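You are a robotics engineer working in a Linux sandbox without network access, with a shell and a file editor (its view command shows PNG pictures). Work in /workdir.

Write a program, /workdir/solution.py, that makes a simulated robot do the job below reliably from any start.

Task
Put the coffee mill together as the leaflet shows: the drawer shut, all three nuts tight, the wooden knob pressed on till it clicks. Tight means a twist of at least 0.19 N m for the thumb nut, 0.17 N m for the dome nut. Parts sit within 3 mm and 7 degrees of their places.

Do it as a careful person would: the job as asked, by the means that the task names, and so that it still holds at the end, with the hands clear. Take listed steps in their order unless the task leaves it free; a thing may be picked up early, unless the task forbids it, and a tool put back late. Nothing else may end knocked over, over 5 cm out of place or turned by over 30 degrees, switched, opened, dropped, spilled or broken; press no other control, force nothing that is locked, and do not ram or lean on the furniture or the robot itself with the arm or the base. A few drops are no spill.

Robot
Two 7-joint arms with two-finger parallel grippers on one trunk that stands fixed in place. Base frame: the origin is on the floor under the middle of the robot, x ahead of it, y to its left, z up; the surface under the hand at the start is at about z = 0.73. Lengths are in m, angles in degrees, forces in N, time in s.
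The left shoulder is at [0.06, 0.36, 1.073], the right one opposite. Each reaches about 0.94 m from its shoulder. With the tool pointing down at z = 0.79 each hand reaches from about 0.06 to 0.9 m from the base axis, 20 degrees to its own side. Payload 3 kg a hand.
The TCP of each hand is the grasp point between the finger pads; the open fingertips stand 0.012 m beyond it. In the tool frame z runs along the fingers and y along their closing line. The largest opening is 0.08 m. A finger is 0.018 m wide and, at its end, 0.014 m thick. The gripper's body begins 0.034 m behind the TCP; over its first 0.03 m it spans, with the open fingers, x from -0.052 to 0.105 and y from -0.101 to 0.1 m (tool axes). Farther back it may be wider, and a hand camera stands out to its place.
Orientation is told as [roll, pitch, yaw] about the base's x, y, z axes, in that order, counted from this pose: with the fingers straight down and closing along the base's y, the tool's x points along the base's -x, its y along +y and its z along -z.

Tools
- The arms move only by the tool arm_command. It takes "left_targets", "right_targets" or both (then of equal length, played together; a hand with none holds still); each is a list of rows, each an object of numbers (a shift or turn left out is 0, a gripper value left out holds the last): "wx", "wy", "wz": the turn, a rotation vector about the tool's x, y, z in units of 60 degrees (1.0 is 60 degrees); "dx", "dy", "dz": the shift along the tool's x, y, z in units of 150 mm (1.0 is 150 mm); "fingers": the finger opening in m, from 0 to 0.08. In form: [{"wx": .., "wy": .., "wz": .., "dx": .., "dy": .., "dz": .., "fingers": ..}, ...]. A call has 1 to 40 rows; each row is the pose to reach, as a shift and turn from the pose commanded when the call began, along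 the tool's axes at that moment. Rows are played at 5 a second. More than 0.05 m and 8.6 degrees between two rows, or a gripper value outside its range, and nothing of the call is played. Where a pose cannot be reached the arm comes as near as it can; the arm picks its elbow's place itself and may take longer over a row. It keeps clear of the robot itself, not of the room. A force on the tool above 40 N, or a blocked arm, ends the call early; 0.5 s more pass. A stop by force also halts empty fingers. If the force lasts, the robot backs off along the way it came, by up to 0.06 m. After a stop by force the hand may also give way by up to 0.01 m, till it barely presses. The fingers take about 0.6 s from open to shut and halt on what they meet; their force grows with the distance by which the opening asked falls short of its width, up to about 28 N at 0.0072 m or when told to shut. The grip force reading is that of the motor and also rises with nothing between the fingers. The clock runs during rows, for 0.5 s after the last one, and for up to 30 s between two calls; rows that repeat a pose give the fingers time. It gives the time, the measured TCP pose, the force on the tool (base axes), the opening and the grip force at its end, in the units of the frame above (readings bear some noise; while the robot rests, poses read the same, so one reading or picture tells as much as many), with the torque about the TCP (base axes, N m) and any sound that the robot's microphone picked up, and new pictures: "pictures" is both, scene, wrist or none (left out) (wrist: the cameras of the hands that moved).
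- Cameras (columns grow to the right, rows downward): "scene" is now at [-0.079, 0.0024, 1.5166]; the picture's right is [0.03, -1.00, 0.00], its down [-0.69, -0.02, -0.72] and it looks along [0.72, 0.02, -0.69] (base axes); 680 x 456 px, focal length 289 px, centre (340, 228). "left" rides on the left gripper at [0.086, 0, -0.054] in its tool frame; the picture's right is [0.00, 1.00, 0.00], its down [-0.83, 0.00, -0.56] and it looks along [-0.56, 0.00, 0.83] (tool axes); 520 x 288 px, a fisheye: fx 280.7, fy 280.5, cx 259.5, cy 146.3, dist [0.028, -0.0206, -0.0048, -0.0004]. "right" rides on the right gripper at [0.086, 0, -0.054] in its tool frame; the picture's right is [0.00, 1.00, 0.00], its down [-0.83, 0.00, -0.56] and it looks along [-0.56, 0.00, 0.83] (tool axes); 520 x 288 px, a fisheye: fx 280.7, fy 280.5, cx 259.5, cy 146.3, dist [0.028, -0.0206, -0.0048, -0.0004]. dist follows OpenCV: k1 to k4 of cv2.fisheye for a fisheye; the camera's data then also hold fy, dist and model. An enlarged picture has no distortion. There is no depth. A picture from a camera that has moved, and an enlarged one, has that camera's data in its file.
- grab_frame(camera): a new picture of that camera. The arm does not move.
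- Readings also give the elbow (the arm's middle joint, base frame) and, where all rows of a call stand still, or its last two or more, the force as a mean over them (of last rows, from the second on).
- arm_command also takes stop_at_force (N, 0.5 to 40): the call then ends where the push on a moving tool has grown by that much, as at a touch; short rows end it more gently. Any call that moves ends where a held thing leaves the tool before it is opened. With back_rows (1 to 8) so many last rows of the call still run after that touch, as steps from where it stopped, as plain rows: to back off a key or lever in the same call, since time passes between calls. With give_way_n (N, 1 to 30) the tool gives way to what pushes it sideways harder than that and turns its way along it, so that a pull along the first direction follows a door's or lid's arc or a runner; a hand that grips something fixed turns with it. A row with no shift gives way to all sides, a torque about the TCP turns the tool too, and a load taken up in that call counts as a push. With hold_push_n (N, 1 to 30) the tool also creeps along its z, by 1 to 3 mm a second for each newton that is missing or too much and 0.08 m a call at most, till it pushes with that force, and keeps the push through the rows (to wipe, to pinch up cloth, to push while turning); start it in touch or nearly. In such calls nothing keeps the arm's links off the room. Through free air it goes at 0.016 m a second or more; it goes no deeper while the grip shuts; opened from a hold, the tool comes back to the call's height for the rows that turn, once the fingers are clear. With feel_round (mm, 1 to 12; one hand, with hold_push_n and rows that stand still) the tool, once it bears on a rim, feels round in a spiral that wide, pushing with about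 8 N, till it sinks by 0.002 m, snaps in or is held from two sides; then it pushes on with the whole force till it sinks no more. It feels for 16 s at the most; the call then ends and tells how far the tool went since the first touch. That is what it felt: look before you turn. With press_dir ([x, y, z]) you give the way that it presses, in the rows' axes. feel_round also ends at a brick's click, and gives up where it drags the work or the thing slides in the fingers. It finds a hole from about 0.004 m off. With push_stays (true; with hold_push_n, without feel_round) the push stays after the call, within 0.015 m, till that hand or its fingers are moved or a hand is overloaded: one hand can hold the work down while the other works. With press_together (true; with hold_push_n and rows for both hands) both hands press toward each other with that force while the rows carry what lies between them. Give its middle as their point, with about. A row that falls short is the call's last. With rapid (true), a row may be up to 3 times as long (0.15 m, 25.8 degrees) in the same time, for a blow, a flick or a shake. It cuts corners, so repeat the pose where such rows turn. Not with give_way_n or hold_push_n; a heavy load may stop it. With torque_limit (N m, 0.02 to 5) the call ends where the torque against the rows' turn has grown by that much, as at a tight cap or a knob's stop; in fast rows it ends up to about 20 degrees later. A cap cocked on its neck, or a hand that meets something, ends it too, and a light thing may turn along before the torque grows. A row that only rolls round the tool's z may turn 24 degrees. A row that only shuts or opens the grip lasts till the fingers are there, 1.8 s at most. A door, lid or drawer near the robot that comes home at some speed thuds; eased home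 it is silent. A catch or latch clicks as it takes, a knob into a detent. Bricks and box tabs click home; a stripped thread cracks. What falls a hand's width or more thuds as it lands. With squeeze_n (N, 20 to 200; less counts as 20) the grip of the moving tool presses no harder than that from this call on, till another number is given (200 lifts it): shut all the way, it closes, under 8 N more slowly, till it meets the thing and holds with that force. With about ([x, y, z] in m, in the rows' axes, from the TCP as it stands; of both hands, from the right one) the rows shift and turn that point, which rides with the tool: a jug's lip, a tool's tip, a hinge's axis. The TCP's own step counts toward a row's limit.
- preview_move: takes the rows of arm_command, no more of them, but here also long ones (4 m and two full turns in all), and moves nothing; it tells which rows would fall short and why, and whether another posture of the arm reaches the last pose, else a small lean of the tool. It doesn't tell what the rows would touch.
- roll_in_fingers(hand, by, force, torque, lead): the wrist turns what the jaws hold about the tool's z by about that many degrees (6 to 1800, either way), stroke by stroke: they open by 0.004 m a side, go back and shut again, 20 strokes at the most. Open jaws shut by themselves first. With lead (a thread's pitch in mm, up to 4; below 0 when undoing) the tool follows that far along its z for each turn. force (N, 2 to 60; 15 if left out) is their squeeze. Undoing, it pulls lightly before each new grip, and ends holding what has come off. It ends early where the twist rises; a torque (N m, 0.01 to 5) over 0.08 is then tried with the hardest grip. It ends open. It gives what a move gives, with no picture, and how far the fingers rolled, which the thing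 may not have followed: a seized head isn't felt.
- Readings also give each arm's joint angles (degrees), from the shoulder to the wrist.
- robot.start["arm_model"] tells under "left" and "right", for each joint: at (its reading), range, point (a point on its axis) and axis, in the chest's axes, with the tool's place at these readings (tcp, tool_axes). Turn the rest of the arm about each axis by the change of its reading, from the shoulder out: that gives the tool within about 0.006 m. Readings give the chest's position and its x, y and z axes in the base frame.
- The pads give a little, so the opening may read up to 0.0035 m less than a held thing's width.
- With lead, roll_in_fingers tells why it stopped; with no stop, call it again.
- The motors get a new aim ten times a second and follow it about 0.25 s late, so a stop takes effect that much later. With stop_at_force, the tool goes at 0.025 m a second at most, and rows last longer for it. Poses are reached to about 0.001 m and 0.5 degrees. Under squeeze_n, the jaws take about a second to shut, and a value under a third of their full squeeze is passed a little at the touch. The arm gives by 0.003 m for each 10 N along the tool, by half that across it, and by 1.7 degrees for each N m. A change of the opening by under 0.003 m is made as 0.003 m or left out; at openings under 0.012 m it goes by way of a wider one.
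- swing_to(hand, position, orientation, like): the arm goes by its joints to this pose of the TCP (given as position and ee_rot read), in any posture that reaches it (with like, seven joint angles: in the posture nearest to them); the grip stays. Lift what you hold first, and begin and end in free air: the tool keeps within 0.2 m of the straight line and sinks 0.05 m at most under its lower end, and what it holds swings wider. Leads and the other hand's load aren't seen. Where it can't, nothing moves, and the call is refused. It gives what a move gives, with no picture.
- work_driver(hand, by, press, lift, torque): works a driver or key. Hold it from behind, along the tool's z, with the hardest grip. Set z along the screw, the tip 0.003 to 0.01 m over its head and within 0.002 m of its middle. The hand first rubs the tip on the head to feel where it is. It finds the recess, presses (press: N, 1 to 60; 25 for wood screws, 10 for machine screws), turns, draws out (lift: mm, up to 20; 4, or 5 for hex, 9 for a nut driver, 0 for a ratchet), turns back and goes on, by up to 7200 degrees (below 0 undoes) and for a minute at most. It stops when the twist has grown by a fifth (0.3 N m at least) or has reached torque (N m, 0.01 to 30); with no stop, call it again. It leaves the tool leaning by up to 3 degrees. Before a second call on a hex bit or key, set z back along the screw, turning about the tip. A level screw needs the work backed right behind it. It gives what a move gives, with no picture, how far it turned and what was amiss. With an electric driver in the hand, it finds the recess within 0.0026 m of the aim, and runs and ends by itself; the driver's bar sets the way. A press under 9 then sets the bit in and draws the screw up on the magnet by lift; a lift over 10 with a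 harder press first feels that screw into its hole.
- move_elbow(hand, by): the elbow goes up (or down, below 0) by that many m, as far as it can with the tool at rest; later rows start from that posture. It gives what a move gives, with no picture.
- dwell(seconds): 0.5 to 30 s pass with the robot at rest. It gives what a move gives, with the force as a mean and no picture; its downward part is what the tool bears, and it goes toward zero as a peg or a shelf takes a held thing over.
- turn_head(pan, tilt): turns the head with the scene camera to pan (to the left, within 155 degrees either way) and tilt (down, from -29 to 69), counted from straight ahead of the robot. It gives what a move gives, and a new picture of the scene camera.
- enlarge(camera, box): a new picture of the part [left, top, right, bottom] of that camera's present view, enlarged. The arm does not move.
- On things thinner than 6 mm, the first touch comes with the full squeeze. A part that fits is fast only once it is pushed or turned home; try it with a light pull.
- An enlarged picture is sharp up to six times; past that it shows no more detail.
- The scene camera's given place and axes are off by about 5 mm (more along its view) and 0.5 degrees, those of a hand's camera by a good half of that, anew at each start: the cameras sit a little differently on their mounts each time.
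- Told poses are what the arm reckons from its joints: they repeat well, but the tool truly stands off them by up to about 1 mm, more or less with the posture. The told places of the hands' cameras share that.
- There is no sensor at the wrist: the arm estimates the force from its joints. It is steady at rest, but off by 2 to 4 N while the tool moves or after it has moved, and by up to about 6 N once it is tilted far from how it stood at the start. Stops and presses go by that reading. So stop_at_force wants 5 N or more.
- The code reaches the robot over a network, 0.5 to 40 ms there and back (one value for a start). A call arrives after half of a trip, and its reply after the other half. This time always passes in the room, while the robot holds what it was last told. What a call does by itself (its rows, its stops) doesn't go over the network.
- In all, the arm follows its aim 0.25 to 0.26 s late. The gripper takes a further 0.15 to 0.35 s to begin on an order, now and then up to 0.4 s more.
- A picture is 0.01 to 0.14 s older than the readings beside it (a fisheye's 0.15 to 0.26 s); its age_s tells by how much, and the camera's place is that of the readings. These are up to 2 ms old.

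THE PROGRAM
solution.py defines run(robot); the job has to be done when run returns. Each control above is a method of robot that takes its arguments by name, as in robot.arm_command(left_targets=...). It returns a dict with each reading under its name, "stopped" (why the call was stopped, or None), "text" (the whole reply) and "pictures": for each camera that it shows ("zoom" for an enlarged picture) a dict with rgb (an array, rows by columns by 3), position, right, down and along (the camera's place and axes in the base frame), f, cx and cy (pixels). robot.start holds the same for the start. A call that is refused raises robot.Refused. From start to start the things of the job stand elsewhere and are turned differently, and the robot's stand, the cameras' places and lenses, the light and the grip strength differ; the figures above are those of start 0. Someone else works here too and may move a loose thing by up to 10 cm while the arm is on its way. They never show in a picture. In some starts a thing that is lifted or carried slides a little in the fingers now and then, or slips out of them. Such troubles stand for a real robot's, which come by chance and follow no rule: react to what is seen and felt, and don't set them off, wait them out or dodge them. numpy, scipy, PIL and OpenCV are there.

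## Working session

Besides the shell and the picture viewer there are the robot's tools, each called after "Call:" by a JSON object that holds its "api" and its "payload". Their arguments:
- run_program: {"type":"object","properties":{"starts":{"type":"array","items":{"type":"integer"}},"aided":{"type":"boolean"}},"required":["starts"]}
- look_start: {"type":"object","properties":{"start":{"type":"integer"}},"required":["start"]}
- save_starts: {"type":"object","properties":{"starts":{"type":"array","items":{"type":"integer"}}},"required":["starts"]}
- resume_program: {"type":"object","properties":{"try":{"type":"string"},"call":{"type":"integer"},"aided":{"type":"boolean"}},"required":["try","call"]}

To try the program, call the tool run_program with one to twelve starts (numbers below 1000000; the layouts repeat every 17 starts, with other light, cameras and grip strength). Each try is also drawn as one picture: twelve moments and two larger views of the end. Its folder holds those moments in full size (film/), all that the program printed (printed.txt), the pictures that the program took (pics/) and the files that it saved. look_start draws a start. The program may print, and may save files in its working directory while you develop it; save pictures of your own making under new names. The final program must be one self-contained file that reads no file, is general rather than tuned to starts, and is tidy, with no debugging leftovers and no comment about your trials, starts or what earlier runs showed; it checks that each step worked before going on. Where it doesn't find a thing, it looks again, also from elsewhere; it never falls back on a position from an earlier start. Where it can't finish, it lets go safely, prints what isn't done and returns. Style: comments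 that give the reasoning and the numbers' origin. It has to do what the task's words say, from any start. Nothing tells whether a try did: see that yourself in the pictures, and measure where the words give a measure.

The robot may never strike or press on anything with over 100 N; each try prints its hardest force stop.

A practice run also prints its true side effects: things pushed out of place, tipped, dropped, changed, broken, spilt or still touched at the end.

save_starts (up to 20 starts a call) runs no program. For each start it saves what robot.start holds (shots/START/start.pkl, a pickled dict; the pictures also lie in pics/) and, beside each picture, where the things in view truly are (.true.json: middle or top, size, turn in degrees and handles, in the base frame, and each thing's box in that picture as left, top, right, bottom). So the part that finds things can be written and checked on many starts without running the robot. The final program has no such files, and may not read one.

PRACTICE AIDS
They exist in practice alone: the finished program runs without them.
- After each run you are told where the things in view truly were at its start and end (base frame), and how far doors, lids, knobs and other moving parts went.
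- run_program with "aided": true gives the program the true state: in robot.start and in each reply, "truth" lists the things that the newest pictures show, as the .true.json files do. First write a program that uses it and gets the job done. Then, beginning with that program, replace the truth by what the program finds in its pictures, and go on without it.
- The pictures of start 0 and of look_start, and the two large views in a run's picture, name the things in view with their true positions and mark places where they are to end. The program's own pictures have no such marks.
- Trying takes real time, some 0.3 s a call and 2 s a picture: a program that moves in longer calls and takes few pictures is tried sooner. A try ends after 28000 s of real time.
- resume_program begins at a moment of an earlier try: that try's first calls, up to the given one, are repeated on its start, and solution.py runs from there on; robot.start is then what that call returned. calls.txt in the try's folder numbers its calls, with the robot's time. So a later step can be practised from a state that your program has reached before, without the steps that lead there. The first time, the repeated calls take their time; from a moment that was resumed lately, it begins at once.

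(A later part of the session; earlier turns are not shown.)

```bash
cd /workdir; cat src/60_bench.py
```

```text
# ------------------------------------------------------------------ the bench

TABLE_FRONT = 0.53  # x of its edge
FOUND = 0.4  # merit from which a part counts as seen in a plan
FAR_LEANS = (0, 15, -20, -35, -46)  # for merely moving a part; at -46 the arm reaches farthest
AT_EASE = 25  # degrees more to spare in the wrist where it leans far to the side, which is reckoned less exactly


class Hold:
    """A way to take a part: the TCP's place in its frame, its width there and how much wider the jaws open (mm).

    across: the hand's yaws in the part's frame (None if any will do).
    """

    def __init__(self, point, width, spare=16, across=None):
        self.point, self.across = np.array(point) * MM, across
        self.width, self.opening = width * MM, (width + spare) * MM


class Grip:
    """A hand's pose on a hold, in the part's frame."""

    def __init__(self, hand, hold, pose):
        self.hand, self.hold, self.pose = hand, hold, pose


class Part:
    """holds: the first serves to fit it, with the hand at one of the leans; the others only to move it.

    cover: the share of its picture that has its material's hue (upright steel faces mirror the table).
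    falls: the tilts at which its profile lets it lie; waist: how far from its foot (mm) it is then taken.
    """

    def __init__(self, name, shape, material, *holds, leans=(0,), cover=0.7, falls=(), waist=0):
        self.name, self.shape, self.holds, self.leans = name, shape, holds, leans
        self.material, self.cover, self.waist = material, cover, waist * MM * UP
        tilted = [Pose(R=turn([0, tilt, 0])) for tilt in falls]
        self.rests = [Pose()] + [pose.raised(-pose.at(shape.hull)[:, 2].min()) for pose in tilted]
        self.base = self.place = None  # once it is in the mill, its place is counted from the case
        self.goal = None  # where it is let go in the mill, counted likewise
        self.lost = True  # its pose, if it has one, is then only the last that was known
        self.held = self.done = False

    @property
    def pose(self):
        return self.base.pose @ self.place if self.base else self.place

    @pose.setter
    def pose(self, pose):
        self.place = self.base.pose.inverse() @ pose if self.base else pose

    def rest_on(self, base, pose):
        self.base = base
        self.pose = pose

    @property
    def middle(self):
        return self.pose.at(self.shape.middle)

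    @property
    def top(self):
        return float(self.pose.at(self.shape.hull)[:, 2].max())

    @property
    def fallen(self):
        return self.pose.tilt > 30


def headroom(points, floor=TABLE):
    """How far the points keep above the table, or before its edge."""
    return float(np.maximum(points[:, 2] - floor, TABLE_FRONT - points[:, 0]).min())


def off_the_table(pose):
    """A hand's pose, raised if need be: leaning, a corner of a fingertip or of its body hangs lower than the tips did."""
    return pose.raised(max(0, 1.5 * MM - headroom(pose.at(hand_points(0))), 4 * MM - headroom(pose.at(HAND_BODY))))


def room(points, things):
    """The least distance from the points to a thing (shape, pose); 0.1 m if it is more."""
    low, high, least = points.min(axis=0), points.max(axis=0), 0.1
    for shape, pose in things:
        middle = pose.at(shape.middle)
        if np.linalg.norm(middle - np.clip(middle, low, high)) < shape.radius + least:
            least = min(least, shape.distance(pose.local(points)))
    return least


def apart(shape, pose, things):
    """The least distance between a shape and the things."""
    return min([room(pose.at(shape.hull), things)] + [room(at.at(other.hull), [(shape, pose)]) for other, at in things])


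def hand_room(hand, poses, points, things):
    """The least room round these points of a hand, and round its forearm, at these poses."""
    wrists = np.array([hand.wrist(pose, bend) for pose in poses for bend in (0, 0.8)])
    forearm = np.vstack([wrists + along * unit(hand.shoulder - wrists) for along in (0, 0.06, 0.12, 0.18)])
    return min(room(np.vstack([pose.at(points) for pose in poses]), things), room(forearm, things) - 0.06)


def find_grips(hand, part, pose, things, fitting=True):
    """The grips that a hand has on a part at this pose, the best first: to fit it, or just to move it."""
    found = []
    for hold in [] if pose.tilt > 30 else part.holds[:1] if fitting else part.holds:
        radial = heading(pose.p - hand.shoulder)
        yaws = radial + np.arange(0, 360, 15) if hold.across is None else pose.yaw + np.array(hold.across)
        points = hand_points(hold.opening)
        for lean, yaw in grid(part.leans if fitting else FAR_LEANS, yaws):
            grip = off_the_table(stance(pose.at(hold.point), yaw, lean))
            if not hand.reaches(grip) and not fitting:  # the last 6 mm are won with the fingertips
                grip = grip @ Pose(6 * MM * UP * (hold.width > 0.02))
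            if hand.reaches(grip, STRETCH if fitting else FULL_STRETCH):
                free = hand_room(hand, [grip, grip.raised(30 * MM)], points, things)
                strain = abs(wrap(yaw + 25 * hand.outward)) * 0.02 + abs(lean) * 0.1 + 8 * (not hand.reaches(grip))
                if free > 4 * MM:
                    found.append((strain - min(free / MM, 15), Grip(hand, hold, pose.inverse() @ grip)))
    return [grip for _, grip in sorted(found, key=lambda row: row[0])]


def fallen_grips(hand, part, pose, things, leans, spare=0):
    """The grips that a hand has on a part that has fallen to this pose, with the jaws closing across its axis."""
    hold = part.holds[0]
    yaws = np.arange(0, 360, 30) if pose.tilt > 135 else heading(pose.R[:, 2]) + np.array([0, 180])
    for lean, yaw in grid(leans, yaws):
        grip = off_the_table(stance(pose.at(part.waist), yaw, lean))
        if (hand.reaches(grip, FULL_STRETCH, spare) and room(grip.at(HAND_BODY), [(part.shape, pose)]) > 2 * MM
                and hand_room(hand, [grip, grip.raised(30 * MM)], hand_points(hold.opening), things) > 4 * MM):
            yield Grip(hand, hold, pose.inverse() @ grip)


def ways_up(hand, part, pose, things):
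    """The ways for a hand to tip a fallen part onto its foot, or from its head onto its side, as (grip, pose).

    The hand leans as far one way as the table allows, and then the other; the part rocks over the last 15 degrees.
    """
    height = TABLE + max(part.waist[2], 22 * MM)
    most = max(lean for lean in range(0, 54, 2) if headroom(stance([1, 0, height], 0, lean).at(HAND_BODY)) > 4 * MM)
    goal = 90 * (pose.tilt > 135)
    for grip in fallen_grips(hand, part, pose, things, (-50, -42, -30), AT_EASE):
        there = pose @ grip.pose
        tipped = stance(there.p, there.yaw, min(most, pose.tilt - goal - there.tilt)) @ grip.pose.inverse()
        if abs(tipped.tilt - goal) < 15:
            tipped = tipped.raised(-headroom(tipped.at(part.shape.hull)))
            yield grip, off_the_table(tipped @ grip.pose) @ grip.pose.inverse()


class Bench:
    """Where the parts are, and the ways between them."""

    def __init__(self):
        # The fingertips end 12 mm under the TCP: 1.5 mm over the table, or 1 mm over a shoulder.
        # The case is taken between its bore and its right side, the drawer by its left wall.
        self.case = Part("case", CASE, WOOD, Hold((0, -44.5, 89), 49, 11, [0]))
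        self.drawer = Part("drawer", DRAWER, WOOD, Hold((28, 51.85, 36), 5, across=[0]), leans=(15,))
        self.ring_burr = Part("ring burr", RING_BURR, STEEL, Hold((0, 0, 29.5), 53.7), falls=(70, 180), waist=22)
        self.cone_burr = Part("cone burr", CONE_BURR, STEEL, Hold((0, 0, 88), 10), cover=0.08, falls=(96.6, 90), waist=62)
        # The spindle comes up 42 mm over the hopper's grip: only a leaning palm lets it pass.
        self.hopper = Part("hopper", HOPPER, WOOD, Hold((0, 0, 50), 30.4, 6, [0, 180]), leans=(-36,))
        self.thumb_nuts = [Part("thumb nut", THUMB_NUT, BRASS, Hold((0, 0, 19), 24), falls=(66, 90, 180), waist=18)
                           for _ in STUDS]
        self.bush = Part("brass bush", BUSH, BRASS, Hold((0, 0, 19), 22), falls=(53, 90, 180), waist=12)
        self.setting_ring = Part("setting ring", SETTING_RING, STEEL, Hold((0, 0, 13.5), 34))
        self.collar = Part("steel collar", COLLAR, STEEL, Hold((0, 0, 13.5), 18), falls=(90,), waist=9)
        self.crank = Part("crank", CRANK, STEEL, Hold((0, -22, 13.5), 17.6, across=[90]), Hold((0, -CRANK_THROW, 25), 7.8))
        self.dome_nut = Part("dome nut", DOME_NUT, STEEL, Hold((0, 0, 15), 24.4), falls=(61, 90, 180), waist=15)
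        self.knob = Part("wooden knob", KNOB, WOOD, Hold((0, 0, 30), 28.2), falls=(82,), waist=27)
        self.parts = [self.case, self.drawer, self.ring_burr, self.cone_burr, self.hopper, *self.thumb_nuts,
                      self.bush, self.setting_ring, self.collar, self.crank, self.dome_nut, self.knob]
        self.site = None  # where the case is to stand

    def standing(self, *skip):
        return [part for part in self.parts if not (part.lost or part.held or part in skip)]

    def things(self, *skip):
        return [(part.shape, part.pose) for part in self.standing(*skip)]

    def identify(self, plans, fallen):
        """Finds the lost parts in the plans, the large ones first; also on their sides if they may have fallen."""
        missing = [part for part in self.parts if part.lost]
        groups = [[part] for part in missing if not part.shape.round] + [[part for part in missing if part.shape.round]]
        for group in groups:
            sightings, riders = [], [part for part in self.parts if part.base in group]
            for plan in plans:
                plan.screen(self.things(*riders))
                for shape, part in {part.shape: part for part in group}.items():
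                    for rest in part.rests if fallen else part.rests[:1]:
                        sightings += [(merit, shape, pose, plan) for merit, pose in plan.seek(part, rest)]
                if len(group) == 1 and any(row[0] > 0.75 for row in sightings):
                    break

            def votes(sighting):  # small parts can pass for one another in one view, but not in two
                _, shape, pose, _ = sighting
                same = [row for row in sightings if row[1] is shape and flat(row[2].p - pose.p) < 14 * MM
                        and row[2].R[:, 2] @ pose.R[:, 2] > 0.95]
                return sighting[0] + shape.round * sum(
                    max([0] + [row[0] for row in same if row[3] is plan]) for plan in plans if plan is not sighting[3])

            for merit, shape, pose, _ in sorted(sightings, key=lambda row: (-round(votes(row), 3), -row[0])):
                for part in group:
                    if merit > FOUND and part.shape is shape and part.lost and apart(shape, pose, self.things(*riders)) > -3 * MM:
                        part.pose, part.lost = pose, False

    def confirm(self, plans, reach):
        """Fits the loose parts to the plans anew; those that are no longer there are lost.

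        A lost part is taken back only on better evidence, and not at all if it can fall over.
        """
        for part in self.parts:
            if part.pose and not (part.base or part.held or part.lost and part.rests[1:]):
                for plan in plans:
                    plan.screen(self.things(part))
                rated = [plan.rate(part, part.pose, reach) for plan in plans if plan.shows(part.shape, part.pose)]
                if rated:
                    merit, pose = max(rated, key=lambda row: row[0])
                    part.lost = merit < FOUND + 0.2 * part.lost
                    if not part.lost:
                        part.pose = pose

    def free_round(self, hand, poses, gap):
        """The least room round a hand and its load at these poses. A lost part may stand anywhere."""
        points = hand_points(gap)
        if hand.part:
            points = np.vstack([points, hand.held.at(hand.part.shape.hull)])
        floor = max([TABLE] + [part.top for part in self.parts if part.lost and part.pose])
        return min(hand_room(hand, poses, points, self.things()), *(headroom(pose.at(points), floor) for pose in poses))

    def travel(self, hand, goal, rest=0, fingers=None):
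        """Up, across and down, no higher than it takes to pass 15 mm clear of everything."""
        gap = max(hand.gap, fingers or 0)

        def clear(poses, level):
            return self.free_round(hand, [pose.raised(level - pose.p[2]) for pose in poses], gap) > 15 * MM

        way = [hand.aim, *hand.between(hand.aim, goal.raised(hand.aim.p[2] - goal.p[2]), 20 * MM)]
        levels = max(hand.aim.p[2], goal.p[2]) + np.arange(0, 0.25, 0.015)
        level = next((level for level in levels if clear(way, level)), levels[-1])
        path = [way[0].raised(level - way[0].p[2]), goal.raised(level - goal.p[2]), goal]
        # A load goes slowly and stays low till it has to rise, so that it comes to no harm if it is dropped.
        for k in range(len(way) - 1 if hand.part else 0, 0, -1):
            path[0] = way[k].raised(level - way[k].p[2])
            while level - 0.015 >= hand.aim.p[2] and clear(way[:k + 1], level - 0.015):
                level -= 0.015
            path[:0] = [way[k - 1].raised(level - way[k].p[2]), way[k].raised(level - way[k].p[2])]
        if path[0].p[2] > hand.aim.p[2] + 0.1 * MM and not hand.go(path[0]):
            raise Trouble("a hand met something on its way up")
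        hand.raise_elbow()
        stride = (20 if hand.part else 40) * MM
        for poses in path[1:], [goal]:  # after a wide turn of the wrist the arm may need a second go
            if not hand.go(*poses, stride=stride, rest=rest, fingers=fingers):
                break
            if hand.miss(goal)[0] < 6 * MM:
                return
            if hand.miss(goal)[0] > 20 * MM:
                break
        raise Trouble("a hand did not get where it was sent")

    def park(self, hand):
        """Takes a hand to its own side; one with a load stays low over the table."""
        home = stance([0.48, 0.33 * hand.outward, 1.0], 0)
        if hand.part:
            home = Pose([0.62, 0.33 * hand.outward, TABLE + 0.1], hand.aim.R)
        if hand.miss(home)[0] > 0.01:
            self.travel(hand, home)

    # The case stands at the limit of both arms' reach, so it is first brought to a site near
    # the table's front edge, square to the robot; the drawer then comes in from over that edge.

    def in_the_way(self, part, site, hands):
        """Whether a part has to be moved before the mill grows at the site."""
        if apart(part.shape, part.pose, [(CASE, site), (DRAWER, site.shifted([-0.19, 0, 0]))]) < 12 * MM:
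            return True
        things = self.things(part, self.case, self.drawer)
        now, then = (any(find_grips(hand, part, part.pose, things + mill, False) for hand in hands)
                     for mill in ([], self.mill_at(site, part)))
        return now and not then

    def mill_at(self, site, part):
        """The bulk of the mill by the time that a part's turn comes."""
        later = self.parts.index(part) > self.parts.index(self.cone_burr)
        return [(CASE, site)] + [(CONE_BURR, site.raised(0.063))] * later

    def choose_site(self, hands):
        """The site that asks for the fewest parts to be moved."""
        costs = []
        for x, y in grid(TABLE_FRONT + np.array([0.1, 0.12, 0.14]), np.arange(-0.04, 0.101, 0.01)):
            site, cost = upright([x, y, TABLE]), 3 * abs(y - 0.03) + 3 * abs(x - 0.65)
            for part in self.standing(self.case, self.drawer):
                if flat(part.middle - site.p) < 0.24:
                    things = self.things(part, self.case, self.drawer) + self.mill_at(site, part)
                    gap = apart(part.shape, part.pose, [(CASE, site)])
                    cost += gap < 12 * MM or not any(find_grips(hand, part, part.pose, things) for hand in hands)
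                    cost += 5 * max(0, 0.06 - gap)
            costs.append((cost, site))
        return min(costs, key=lambda row: row[0])[1]

    def free_spot(self, part, grip, good=None, pose=None, shun=()):
        """The nearest place where this grip can set a part down, and that is `good(pose, things)` for what comes next.

        pose: how it is to rest there, if not as it does now. shun: more things to keep away from.
        """
        others, hand, pose = self.things(part), grip.hand, pose or part.pose
        things = others + ([] if self.case.done or not self.site else self.mill_at(self.site, self.knob))
        middle, points = pose.at(part.shape.middle) * [1, 1, 0], hand_points(grip.hold.opening)
        # A long part is set square to the robot, which is how its holds are easiest to reach.
        turns = sorted(range(-135, 181, 45), key=abs) if part.shape.round else [-pose.yaw]
        spots = grid(np.arange(0.57, 0.78, 0.02), np.arange(-0.38, 0.381, 0.02), [0])
        for spot in sorted(spots, key=lambda spot: flat(spot - middle)):
            for there in (upright(spot, angle) @ pose.shifted(-middle) for angle in turns):
                held = there @ grip.pose
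                if (there.at(part.shape.hull)[:, 0].min() > TABLE_FRONT + 0.025
                        and hand.reaches(held, spare=AT_EASE * part.fallen)
                        and apart(part.shape, there, [*things, *shun]) > 35 * MM
                        and hand_room(hand, [held, held.raised(0.03)], points, others) > 0.01
                        and (not good or good(there, things))):
                    return there
        return None
```

```bash
cd /workdir; cat src/70_handling.py
```

```text
# ------------------------------------------------------- measuring and taking

LOOK_REST = 4  # rows at rest before a picture: the arm lags by 0.26 s, and so does the camera
SEATED = 2.5 * MM  # under the 3 mm that the task allows, and half the height of the lowest rim that a part can catch on
BAND = 0.2  # y of the middle of the left half of the work
# Stations (x, y, z, yaw, lean) from which a hand's camera sees a band of the table, y counted from its
# middle: from the front and from outside; then from inside and from behind, which shows what the mill hides.
SURVEY = (((0.65, 0, 1.05, 0, -10), (0.72, 0.06, 1.03, -70, -14)),
          ((0.72, -0.06, 1.05, 60, -14), (0.82, -0.02, 1.04, -170, -20)))


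class Handler:
    def __init__(self, robot):
        self.link = Link(robot)
        self.hands = self.left, self.right = Hand(self.link, "left"), Hand(self.link, "right")
        self.bench = Bench()

    def use(self, hand):
        """Gets the other hand out of this one's way."""
        self.bench.park(self.left if hand is self.right else self.right)

    def empty_hands(self):
        return [hand for hand in (self.right, self.left) if not hand.part]

    def scan(self, hand, band, stations):
        """Plans of a band of the table, from those of the stations that the hand reaches; all as for the left hand."""
        plans, side = [], hand.outward
        middle, half = np.array([TABLE_FRONT + 0.22, band * side]), np.array([0.22, 0.23])
        for x, y, z, yaw, lean in stations:
            station = stance([x, (band + y) * side, z], yaw * side, lean)
            if hand.reaches(station, FULL_STRETCH):
                self.bench.travel(hand, station, rest=LOOK_REST, fingers=WIDE)
                tiles = [hand.look(spot, 0.145) for spot in grid([0.63, 0.85], (band + np.array([-0.1, 0.12])) * side, [TABLE])]
                plans.append(Plan(tiles, middle - half, middle + half))
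        return plans

    def survey(self, near=None):
        """Looks over the table with the empty hands, from more sides while a part is missing. Gives the plans.

        near: where a lost part was last; the first looks are centred on that.
        """
        bench, plans = self.bench, {hand: [] for hand in self.empty_hands()}
        for stations, spot in [(stations, near) for stations in SURVEY] + [(SURVEY[0], None)] * (near is not None):
            untouched = not any(part.pose for part in bench.parts)
            for hand in plans:
                band = BAND if spot is None else spot[1] * hand.outward
                if band > -0.12:
                    if not untouched:
                        self.use(hand)
                    plans[hand] += self.scan(hand, np.clip(band, 0, 0.32), stations)
            every = sum(plans.values(), [])
            bench.confirm(every, 3)
            bench.identify(every, not untouched)
            if not any(part.lost for part in bench.parts):
                break
        return plans

    def sight(self, hand, part, margin=6 * MM, focus=None):
        """A view of a part, or of the ball (middle, radius) of it that matters."""
        middle, radius = focus or (part.middle, part.shape.radius)
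        return hand.look(middle, radius + margin, self.bench.things(part))

    def sights(self, hand, part, stations, fingers=None, focus=None):
        views = []
        for station in stations:
            self.bench.travel(hand, station, rest=LOOK_REST, fingers=fingers)
            views.append(self.sight(hand, part, focus=focus))
        return views

    def hover(self, hand, point, least):
        """The lowest level, from `least` up, at which the hand can turn right round over a point."""
        for level in least + np.arange(0, 0.2, 0.005):
            poses = [stance([*point[:2], level], yaw) for yaw in range(0, 360, 20)]
            if self.bench.free_round(hand, poses, hand.gap) > 16 * MM:
                break
        return level

    def both_sides(self, hand, point, least, yaw):
        """Two stations over a point, the second at this yaw. From two sides, height and distance come apart."""
        level, yaw = self.hover(hand, point, least), hand.unwound(yaw)
        other = yaw - 140 * np.sign(yaw + 30 * hand.outward + 0.1)
        other = np.clip(other * -hand.outward, -70, 200) * -hand.outward
        return [stance([*point[:2], level], angle) for angle in (other, yaw)]

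    def abreast(self, hand, station, aside):
        """A station, after those so far to its left and right that the hand can get to."""
        sides = [station @ Pose([0, shift, 0]) for shift in (aside, -aside)]
        return [side for side in sides if hand.reaches(side, FULL_STRETCH)
                and self.bench.free_round(hand, [side], WIDE) > 10 * MM] + [station]

    def calibrate(self, hand, part):
        """Finds how the camera sits on its mount, from views of one part from all round, near and far."""
        views = []
        level = self.hover(hand, part.middle, part.top + 25 * MM)
        for yaw, back, aside, up in ((-65, 0, 0, 0), (15, 25, 30, 0), (95, 0, 0, 0), (175, 25, -30, 0), (70, 30, 0, 80)):
            turned = stance([*part.middle[:2], level + up * MM], -yaw * hand.outward)
            self.bench.travel(hand, turned @ Pose([back * MM, aside * MM, 0]), rest=LOOK_REST)
            views.append(self.sight(hand, part, 12 * MM))
        fit = fit_mount(views, part.shape, part.pose)
        if not fit.sure:
            raise Astray(part)
        part.pose, hand.eye = upright(fit.pose.p, fit.pose.yaw), hand.eye @ fit.mount
        return fit.mount

    def refit(self, part, views, reach=4, rise=0.5):
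        """Fits a part to the views; it may be off by reach (mm and degrees), and by rise in height."""
        spread = (reach, reach, rise, 0, 0, reach)
        start = views[0].settle(part.shape, part.pose, 2 * reach)
        fit = max((fit_shape(views, part.shape, pose, spread, within) for pose, within in ((start, 2), (part.pose, reach))),
                  key=lambda fit: sum(fit.support))
        if not fit.sure:
            raise Astray(part)
        part.pose, part.lost = fit.pose, False

    def measure(self, hand, part, stations, fingers=None, focus=None, **limits):
        self.refit(part, self.sights(hand, part, stations, fingers, focus), **limits)

    def unmoved(self, hand, part):
        """Whether one look from where the hand is shows a part within 2 mm of where it was."""
        view = self.sight(hand, part)
        fit = fit_shape([view], part.shape, part.pose, (2, 2, 1, 0, 0, 1), 2)
        return fit.sure and view.across(part.shape, fit.pose, part.pose) < 2 * MM

    def check_load(self, hand):
        """Looks whether the held part has slid in the fingers, and notes how it sits. Tells whether it was made out."""
        shape, held = hand.part.shape, hand.held
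        view = hand.look(hand.load.at(shape.middle), shape.radius + 8 * MM, self.bench.things())
        view.camera, view.screens = hand.eye, [(other, hand.pose.inverse() @ pose) for other, pose in view.screens]
        spread = (1, 1, 1, 1, 2, 2)
        # Between flat pads a part can slide in x and z, and swing about the closing line.
        swung = [held.swung([0, pitch, 0], np.zeros(3)) for pitch in np.arange(-27, 28, 3 if shape.radius < 30 * MM else 1.5)]
        stayed = fit_shape([view], shape, held, spread, 1.5)
        slid = best_fit([view], shape, swung, grid(np.arange(-13, 14), [0], np.arange(-16, 9)) * MM, spread, 1.5, 6)
        fit = slid if slid.support[0] > stayed.support[0] + 0.05 else stayed
        # The picture and the grip agree to 1 mm, and to a degree more for a long part.
        if fit.sure and view.across(shape, fit.pose, held) > 1 * MM + 0.015 * shape.radius:
            hand.held = fit.pose
        return fit.sure

    def take(self, part, grip, lift=15 * MM):
        """Measures a part, grips it and lifts it."""
        hand, hold = grip.hand, grip.hold
        self.use(hand)
        goal = part.pose @ grip.pose
        if goal.tilt < 1 and part.shape.round:
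            stations = self.both_sides(hand, part.middle, part.top + 30 * MM, goal.yaw)
        else:
            stations = self.abreast(hand, goal.raised(part.top + 70 * MM - goal.p[2]), 60 * MM)
        self.measure(hand, part, stations, hold.opening)
        goal = part.pose @ grip.pose
        # A last look from just above, in case someone has moved it meanwhile.
        self.bench.travel(hand, goal.raised(part.top + 20 * MM - goal.p[2]), rest=LOOK_REST)
        if not self.unmoved(hand, part):
            raise Astray(part)
        if hand.go(goal, stride=5 * MM, stop_at_force=8) or hand.miss(goal)[0] < 2 * MM:
            hand.trim(goal)
            hand.set_fingers(0.0, 6)
        if abs(hand.gap - hold.width) > 4 * MM:
            hand.set_fingers(hold.opening, 4)
            raise Astray(part)
        held = hand.pose.inverse() @ part.pose
        part.held, hand.part, hand.grip = True, part, grip
        hand.held = held.shifted([0, -held.at(hold.point)[1], 0])  # the jaws draw it to their middle
        hand.go(goal.raised(lift), stride=8 * MM)

    def moves(self, part, takers, shun=()):
        """The ways to bring a part on toward where one of the takers can take it to fit it, as (grip, pose)."""
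        bench, things = self.bench, self.bench.things(part)
        hands = sorted(self.empty_hands(), key=lambda hand: flat(part.middle - hand.shoulder))

        def handy(pose, things):
            if part.fallen:
                return any(any(ways_up(hand, part, pose, things)) for hand in hands)
            return any(len(find_grips(hand, part, pose, things)) > 3 * part.shape.round for hand in takers)

        for hand in hands if part.fallen else ():
            for grip, pose in ways_up(hand, part, part.pose, things):
                yield grip, bench.free_spot(part, grip, pose=pose)
        for hand in hands:
            grips = (list(fallen_grips(hand, part, part.pose, things, FAR_LEANS)) if part.fallen
                     else find_grips(hand, part, part.pose, things, fitting=False))
            for grip in grips[:4]:
                yield grip, bench.free_spot(part, grip, handy, shun=shun)

    def relay(self, part, takers):
        """Moves a part to a handier place, or raises it if it has fallen. If it is hemmed in, moves a neighbour away."""
        bench = self.bench
        near = sorted((other for other in bench.standing(part, bench.case) if not other.base),
                      key=lambda other: apart(part.shape, part.pose, [(other.shape, other.pose)]))
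        for moved in [part] + [other for other in near[:3] if flat(other.middle - part.middle) < 0.14]:
            # The case's outline serves to keep a palm's width free round the part.
            ways = self.moves(part, takers) if moved is part else self.moves(moved, self.hands, [(CASE, upright(part.middle))])
            for grip, pose in ways:
                if pose:
                    self.take(moved, grip)
                    return self.set_down(grip.hand, pose)
        raise Trouble(f"no hand can get at the {part.name}")

    def grip_for(self, part, hand):
        """The grip with which a hand is to fit a part, which is first brought within its reach."""
        for _ in range(8):
            if part.lost:
                raise Astray(part)
            for grip in find_grips(hand, part, part.pose, self.bench.things(part)):
                return grip
            self.relay(part, [hand])
        raise Trouble(f"the {part.name} cannot be brought within reach")

    def let_go(self, hand):
        hand.unload()
        hand.set_fingers(hand.grip.hold.opening, 4)
        hand.go(hand.aim.raised(40 * MM), stride=15 * MM, rest=LOOK_REST)

    def lower(self, hand, *way):
        """Sinks the held part along its way: the poses at which it enters something, and last its seat.

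        Tells whether it got there.
        """
        *entries, seat = way
        for entry in entries:
            if not hand.go(hand.bearing(entry, 2), stride=5 * MM, stop_at_force=8):
                break
            hand.trim(hand.bearing(entry, 2), hand.held.p)

        def short():
            return hand.load.p[2] - seat.p[2]

        # The force reads up to 4 N off once the arm moves, so a first stop may be a false one.
        for force in 6, 9:
            if short() > 1.5 * MM:
                hand.go(hand.bearing(seat, -1.5), stride=3 * MM, stop_at_force=force)
        # A bush that has entered its bore may bind there; a push fit takes up to 25 N.
        for force in (13, 19, 25) if hand.part is self.bench.bush else ():
            if 1.5 * MM < short() < 4 * MM:
                hand.go(rest=8, hold_push_n=force)
        return short() < SEATED

    def peck(self, hand, seat):
        """Tries a part that has caught on a rim a little to each side, lifted each time so that it drags nothing."""
        for aside, angle in grid([0.9, 1.8], np.arange(0, 360, 60)):
            tried = seat.shifted(yawed(angle + 30 * aside) @ [aside * MM, 0, 0])
            rim = tried.raised(hand.load.p[2] - seat.p[2] + 1 * MM)
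            hand.go(hand.aim.raised(3 * MM))
            if self.lower(hand, rim, tried):
                return True
        return False

    def set_down(self, hand, pose):
        part = hand.part
        self.bench.travel(hand, hand.bearing(pose, 20), rest=LOOK_REST)
        self.check_load(hand)
        self.lower(hand, pose)
        self.let_go(hand)
        rest = min(part.rests, key=lambda rest: abs(rest.tilt - pose.tilt))
        yaw = heading(part.pose.R[:, 2]) if 0 < rest.tilt < 179 else part.pose.yaw
        part.pose = upright([*part.pose.p[:2], TABLE], yaw) @ rest

    def put_back(self, hand):
        """Sets the held part down on the table, where it was taken if there is still room."""
        part, bench = hand.part, self.bench
        free = apart(part.shape, part.pose, bench.things()) > 10 * MM
        spot = part.pose if free else bench.free_spot(part, hand.grip)
        if not spot:
            raise Trouble(f"there is no room to set the {part.name} down")
        self.use(hand)
        self.set_down(hand, spot)
```

```bash
cd /workdir; cat src/80_mill.py
```

```text
# ------------------------------------------------------------ work on the mill
# Heights are in mm over the case's foot, as measured on the parts and on the finished mill.

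CASE_TOP, RING_SEAT, RING_TOP, CONE_SEAT, HOPPER_SEAT, NUT_SEAT, STUD_TIP = 85, 69, 93, 63, 85, 90, 101
BRIDGE_TOP, BUSH_SEAT, SETTING_SEAT, COLLAR_SEAT, CRANK_SEAT, DOME_SEAT = 132, 127, 140, 148, 158.5, 166.5
SHOULDER, SQUARE_TOP, SPINDLE_TIP = 159, 166.3, 177  # of the spindle
DRAWER_SEAT = (-65, 0, 10)
NUT_OPENING = 31 * MM  # the nuts are 24 mm across
PITCH = 1 * MM
TIGHT = 0.23  # N m: a fifth more than the task asks
PROOF = 0.3  # N m on the crank, whose reading scatters by 0.05


def hanging(home):
    """The crank's poses on the spindle. Till the dome nut is tight, it droops over the collar's edge by 11 degrees."""
    return [home @ upright([0, 0, 0], yaw) @ Pose().swung([droop, 0, 0], np.array([0, -9 * MM, 0]))
            for yaw, droop in grid(np.arange(-50, 51, 2.5), [0, 4, 8, 11.5])]


class Fitter(Handler):
    def seat(self, x, y, z, yaw=0):
        return self.bench.case.pose @ upright(np.array([x, y, z]) * MM, yaw)

    def on_spindle(self, z):
        return self.bench.cone_burr.pose.at(UP * (z - CONE_SEAT) * MM)

    def before_drawer(self, x, z):
        """A hand's pose in front of the case, leaning so that only the fingertips come near it."""
        return self.seat(x, 0, z) @ stance([0, 0, 0], 0, 25)

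    def find_case(self, hand):
        case = self.bench.case
        self.measure(hand, case, self.both_sides(hand, case.pose.p, TABLE + 0.15, -30 * hand.outward))

    def sights_in_mill(self, hand, part, stations, focus):
        """Measures the case from these stations. Gives the views of it, and close ones of a part in it."""
        wide, close = [], []
        for station in stations:
            wide += self.sights(hand, self.bench.case, [station], WIDE)
            close.append(self.sight(hand, part, focus=focus))
        self.refit(self.bench.case, wide)
        return wide, close

    def find_spindle(self, hand, yaw=30):
        """Measures the case, the hopper and the spindle's upper end, which all have play. Gives the close views."""
        cone, tip = self.bench.cone_burr, self.on_spindle(SPINDLE_TIP)
        stations = self.both_sides(hand, tip, tip[2] + 30 * MM, yaw)
        wide, close = self.sights_in_mill(hand, cone, stations, (tip - 15 * MM * UP, 25 * MM))
        if not self.bench.bush.base:
            self.refit(self.bench.hopper, wide, reach=1)
        cone.pose = upright(self.seat(0, 0, CONE_SEAT).p, cone.pose.yaw)
        self.refit(cone, close, reach=2)
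        return close

    def find_in_mill(self, hand, part, reach=6):
        """Where a part is that may have stopped up to `reach` mm short of its goal; None if it is not there."""
        bench, shape = self.bench, part.shape
        out = -bench.case.pose.R[:, 0] if part is bench.drawer else UP
        middle = (bench.case.pose @ part.goal).at(shape.middle) + out * reach / 2 * MM
        if part is bench.drawer:
            stations = self.abreast(hand, self.before_drawer(-150, 130), 60 * MM)
        else:
            least = middle[2] + shape.high[2] - shape.middle[2] + (30 + reach / 2) * MM
            stations = self.both_sides(hand, middle, least, -30 * hand.outward)
        _, views = self.sights_in_mill(hand, part, stations, (middle, shape.radius + reach / 2 * MM))
        guesses, tilt = (hanging(self.seat(0, 0, CRANK_SEAT)), 2) if part is bench.crank else ([bench.case.pose @ part.goal], 0)
        fit = best_fit(views, shape, guesses, np.outer(np.arange(-7, reach + 1) * MM, out), (2, 2, 2, tilt, tilt, 2))
        return fit.pose if fit.sure else None

    def inspect(self, hand, part):
        """Looks whether a part in the mill sits where it was put; if in doubt, from two more sides."""
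        fit = fit_shape([self.sight(hand, part)], part.shape, part.pose, (1, 1, 3, 0, 0, 1), 2.5)
        if not fit.sure or np.linalg.norm(fit.pose.p - part.pose.p) > SEATED:
            pose = self.find_in_mill(hand, part)
            if not pose or np.linalg.norm(pose.p - part.pose.p) > SEATED:
                raise Astray(part)

    def facing(self, hand, yaw, *points):
        """The poses of the held round part at these points, with the hand at this yaw."""
        return [upright(point, yaw + hand.held.yaw) for point in points]

    def put(self, hand, part, locate, way):
        """Fetches a part and lowers it along `way()`, which rests on what `locate(hand)` measures.

        The mill is measured while the hand is still empty and sees more of it.
        """
        case, grip = self.bench.case, self.grip_for(part, hand)
        self.use(hand)
        locate(hand)
        self.take(part, grip)
        part.goal = case.pose.inverse() @ way()[-1]
        self.bench.travel(hand, hand.bearing(way()[0], 17), rest=LOOK_REST)
        if not self.unmoved(hand, case):
            self.find_case(hand)
            self.bench.travel(hand, hand.bearing(way()[0], 17), rest=LOOK_REST)
        if not (self.check_load(hand) and (self.lower(hand, *way()) or self.peck(hand, way()[-1]))):
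            raise Trouble(f"the {part.name} did not go in as it was held")

    def install(self, hand, part, locate, way):
        """Puts a part on and lets it go; if it is on already, only measures the mill anew."""
        if part.base:
            self.use(hand)
            locate(hand)
        else:
            self.put(hand, part, locate, way)
            self.let_go(hand)
            part.base, part.place = self.bench.case, part.goal

    def strokes(self, hand, count):
        """Shuts, turns a quarter clockwise, opens and turns back, so many times: thrice as fast as the arm's own roll."""
        poses = [hand.aim @ upright([0, 0, 0], -angle) for angle in np.linspace(0, 90, 5)]
        rows = hand.rows(poses[:1], 0.0) + hand.rows(poses[1:]) + hand.rows(poses[-1:], NUT_OPENING) + hand.rows(poses[-2::-1])
        if self.link.call("arm_command", **{hand.side + "_targets": rows * count})["stopped"]:
            hand.aim = hand.pose
            raise Trouble("the hand was stopped while it turned a nut")

    def run_down(self, hand, nut, seat):
        """Runs a nut down its thread till it is close over its seat. Gives the height that is left.

        seat: the hand's pose on the seated nut, at the yaw at which strokes begin.
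        """
        hold = nut.holds[0]
        foot = upright(seat.p - hold.point)
        height = nut.pose.p[2] - foot.p[2]
        self.bench.travel(hand, seat.raised(height + 20 * MM), fingers=NUT_OPENING)
        for _ in range(14):
            hand.go(seat.raised(height), stride=5 * MM, rest=LOOK_REST, fingers=NUT_OPENING)
            fit = best_fit([self.sight(hand, nut)], nut.shape, [foot], np.outer(np.arange(-1, 10, 0.5) * MM, UP),
                           (0.2, 0.2, 2, 0, 0, 0), 1)
            if fit.sure:
                height = max(0, fit.pose.p[2] - foot.p[2])
            nut.pose = foot.raised(height)
            hand.set_fingers(0.0, 1)
            if abs(hand.gap - hold.width) > 4 * MM:
                raise Astray(nut)
            # The camera tells the nut's height to 1 mm. Plain strokes on a seated nut would turn the whole mill.
            count = min(4, int(4 * (height - 1.7 * MM) / PITCH))
            if count < 1:
                return height
            hand.go(hand.aim.raised(-1 * MM))  # a push of 3 N makes the thread take
            self.strokes(hand, count)
            height -= count * PITCH / 4
        raise Trouble(f"the {nut.name} does not take its thread")

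    def wrench(self, hand, gauge):
        """Turns a nut on with the hardest grip till the gauge has risen by 1. Tells whether it did.

        Past its seat a nut takes 0.02 N m a degree, so the steps begin small. They grow, as slick pads creep in slow ones.
        """
        hand.set_fingers(0.0, 6)
        start, zero = hand.aim, gauge()
        for angle in np.cumsum([4, 6, 9, 13, 18]):
            hand.go(start @ upright([0, 0, 0], -angle), rest=LOOK_REST)
            risen = gauge() - zero
            if not risen <= 1:
                break
        return risen > 1

    def screw_down(self, hand, nut, foot, yaw, gauge):
        """Screws a nut down onto the point `foot` and tightens it, with strokes that begin at this yaw.

        The arm's own roll feels the seat, but its reading drifts by 0.15 N m and slick pads slip unfelt. So the twist
        is proved on the work, by `gauge()`: a reading that rises by 1 under a twist that is surely enough.
        """
        seat = stance(foot + nut.holds[0].point, yaw)
        height, felt, proved = self.run_down(hand, nut, seat), 0, False

        def turn_back():
            point = seat.p + max(0, height) * UP
            hand.go(stance(point, hand.aim.yaw), fingers=NUT_OPENING, rest=3)
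            hand.go(stance(point, yaw), rest=LOOK_REST)
            reading = gauge()
            if np.isnan(reading):
                raise Astray(self.bench.case)
            return reading

        zero = turn_back()
        while not proved and felt < 3 and height > -2 * MM:
            reply = self.link.call("roll_in_fingers", hand=hand.side, by=80, force=15, torque=TIGHT)
            felt = felt + 1 if "torque asked for" in (reply["stopped"] or "") else 0
            hand.aim, height = hand.pose, height - PITCH * 80 / 360
            reading = turn_back()
            if reading - zero <= 1 and (felt or height < -1 * MM):
                proved = self.wrench(hand, gauge)
                reading = turn_back()
            proved, zero = proved or reading - zero > 1, reading
        nut.pose = upright([*nut.pose.p[:2], foot[2]])
        hand.go(hand.aim.raised(30 * MM), stride=10 * MM, rest=LOOK_REST)
        if not proved and felt < 3:
            print(f"The {nut.name} was turned till the fingers slipped, but its twist could not be measured.")

    def search(self, part):
        """Looks for a part: in the mill if it was lost there, else on the table."""
        case, hand = self.bench.case, self.empty_hands()[0]
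        if part.done and part.base:  # what has been fitted goes where the case goes
            part = case
        part.lost = True
        if part.goal and flat(part.pose.p - (case.pose @ part.goal).p) < 60 * MM:
            part.pose = case.pose @ part.goal
            self.use(hand)
            pose = self.find_in_mill(hand, part, 60)
            if pose:  # one that has stuck higher up is taken again from there
                part.rest_on(case if pose.p[2] - part.pose.p[2] < 3 * MM else None, pose)
                part.lost = False
                return
        if part.pose:
            part.rest_on(None, upright([*part.pose.p[:2], TABLE], part.pose.yaw))
        self.survey(part.pose and part.pose.p)
```

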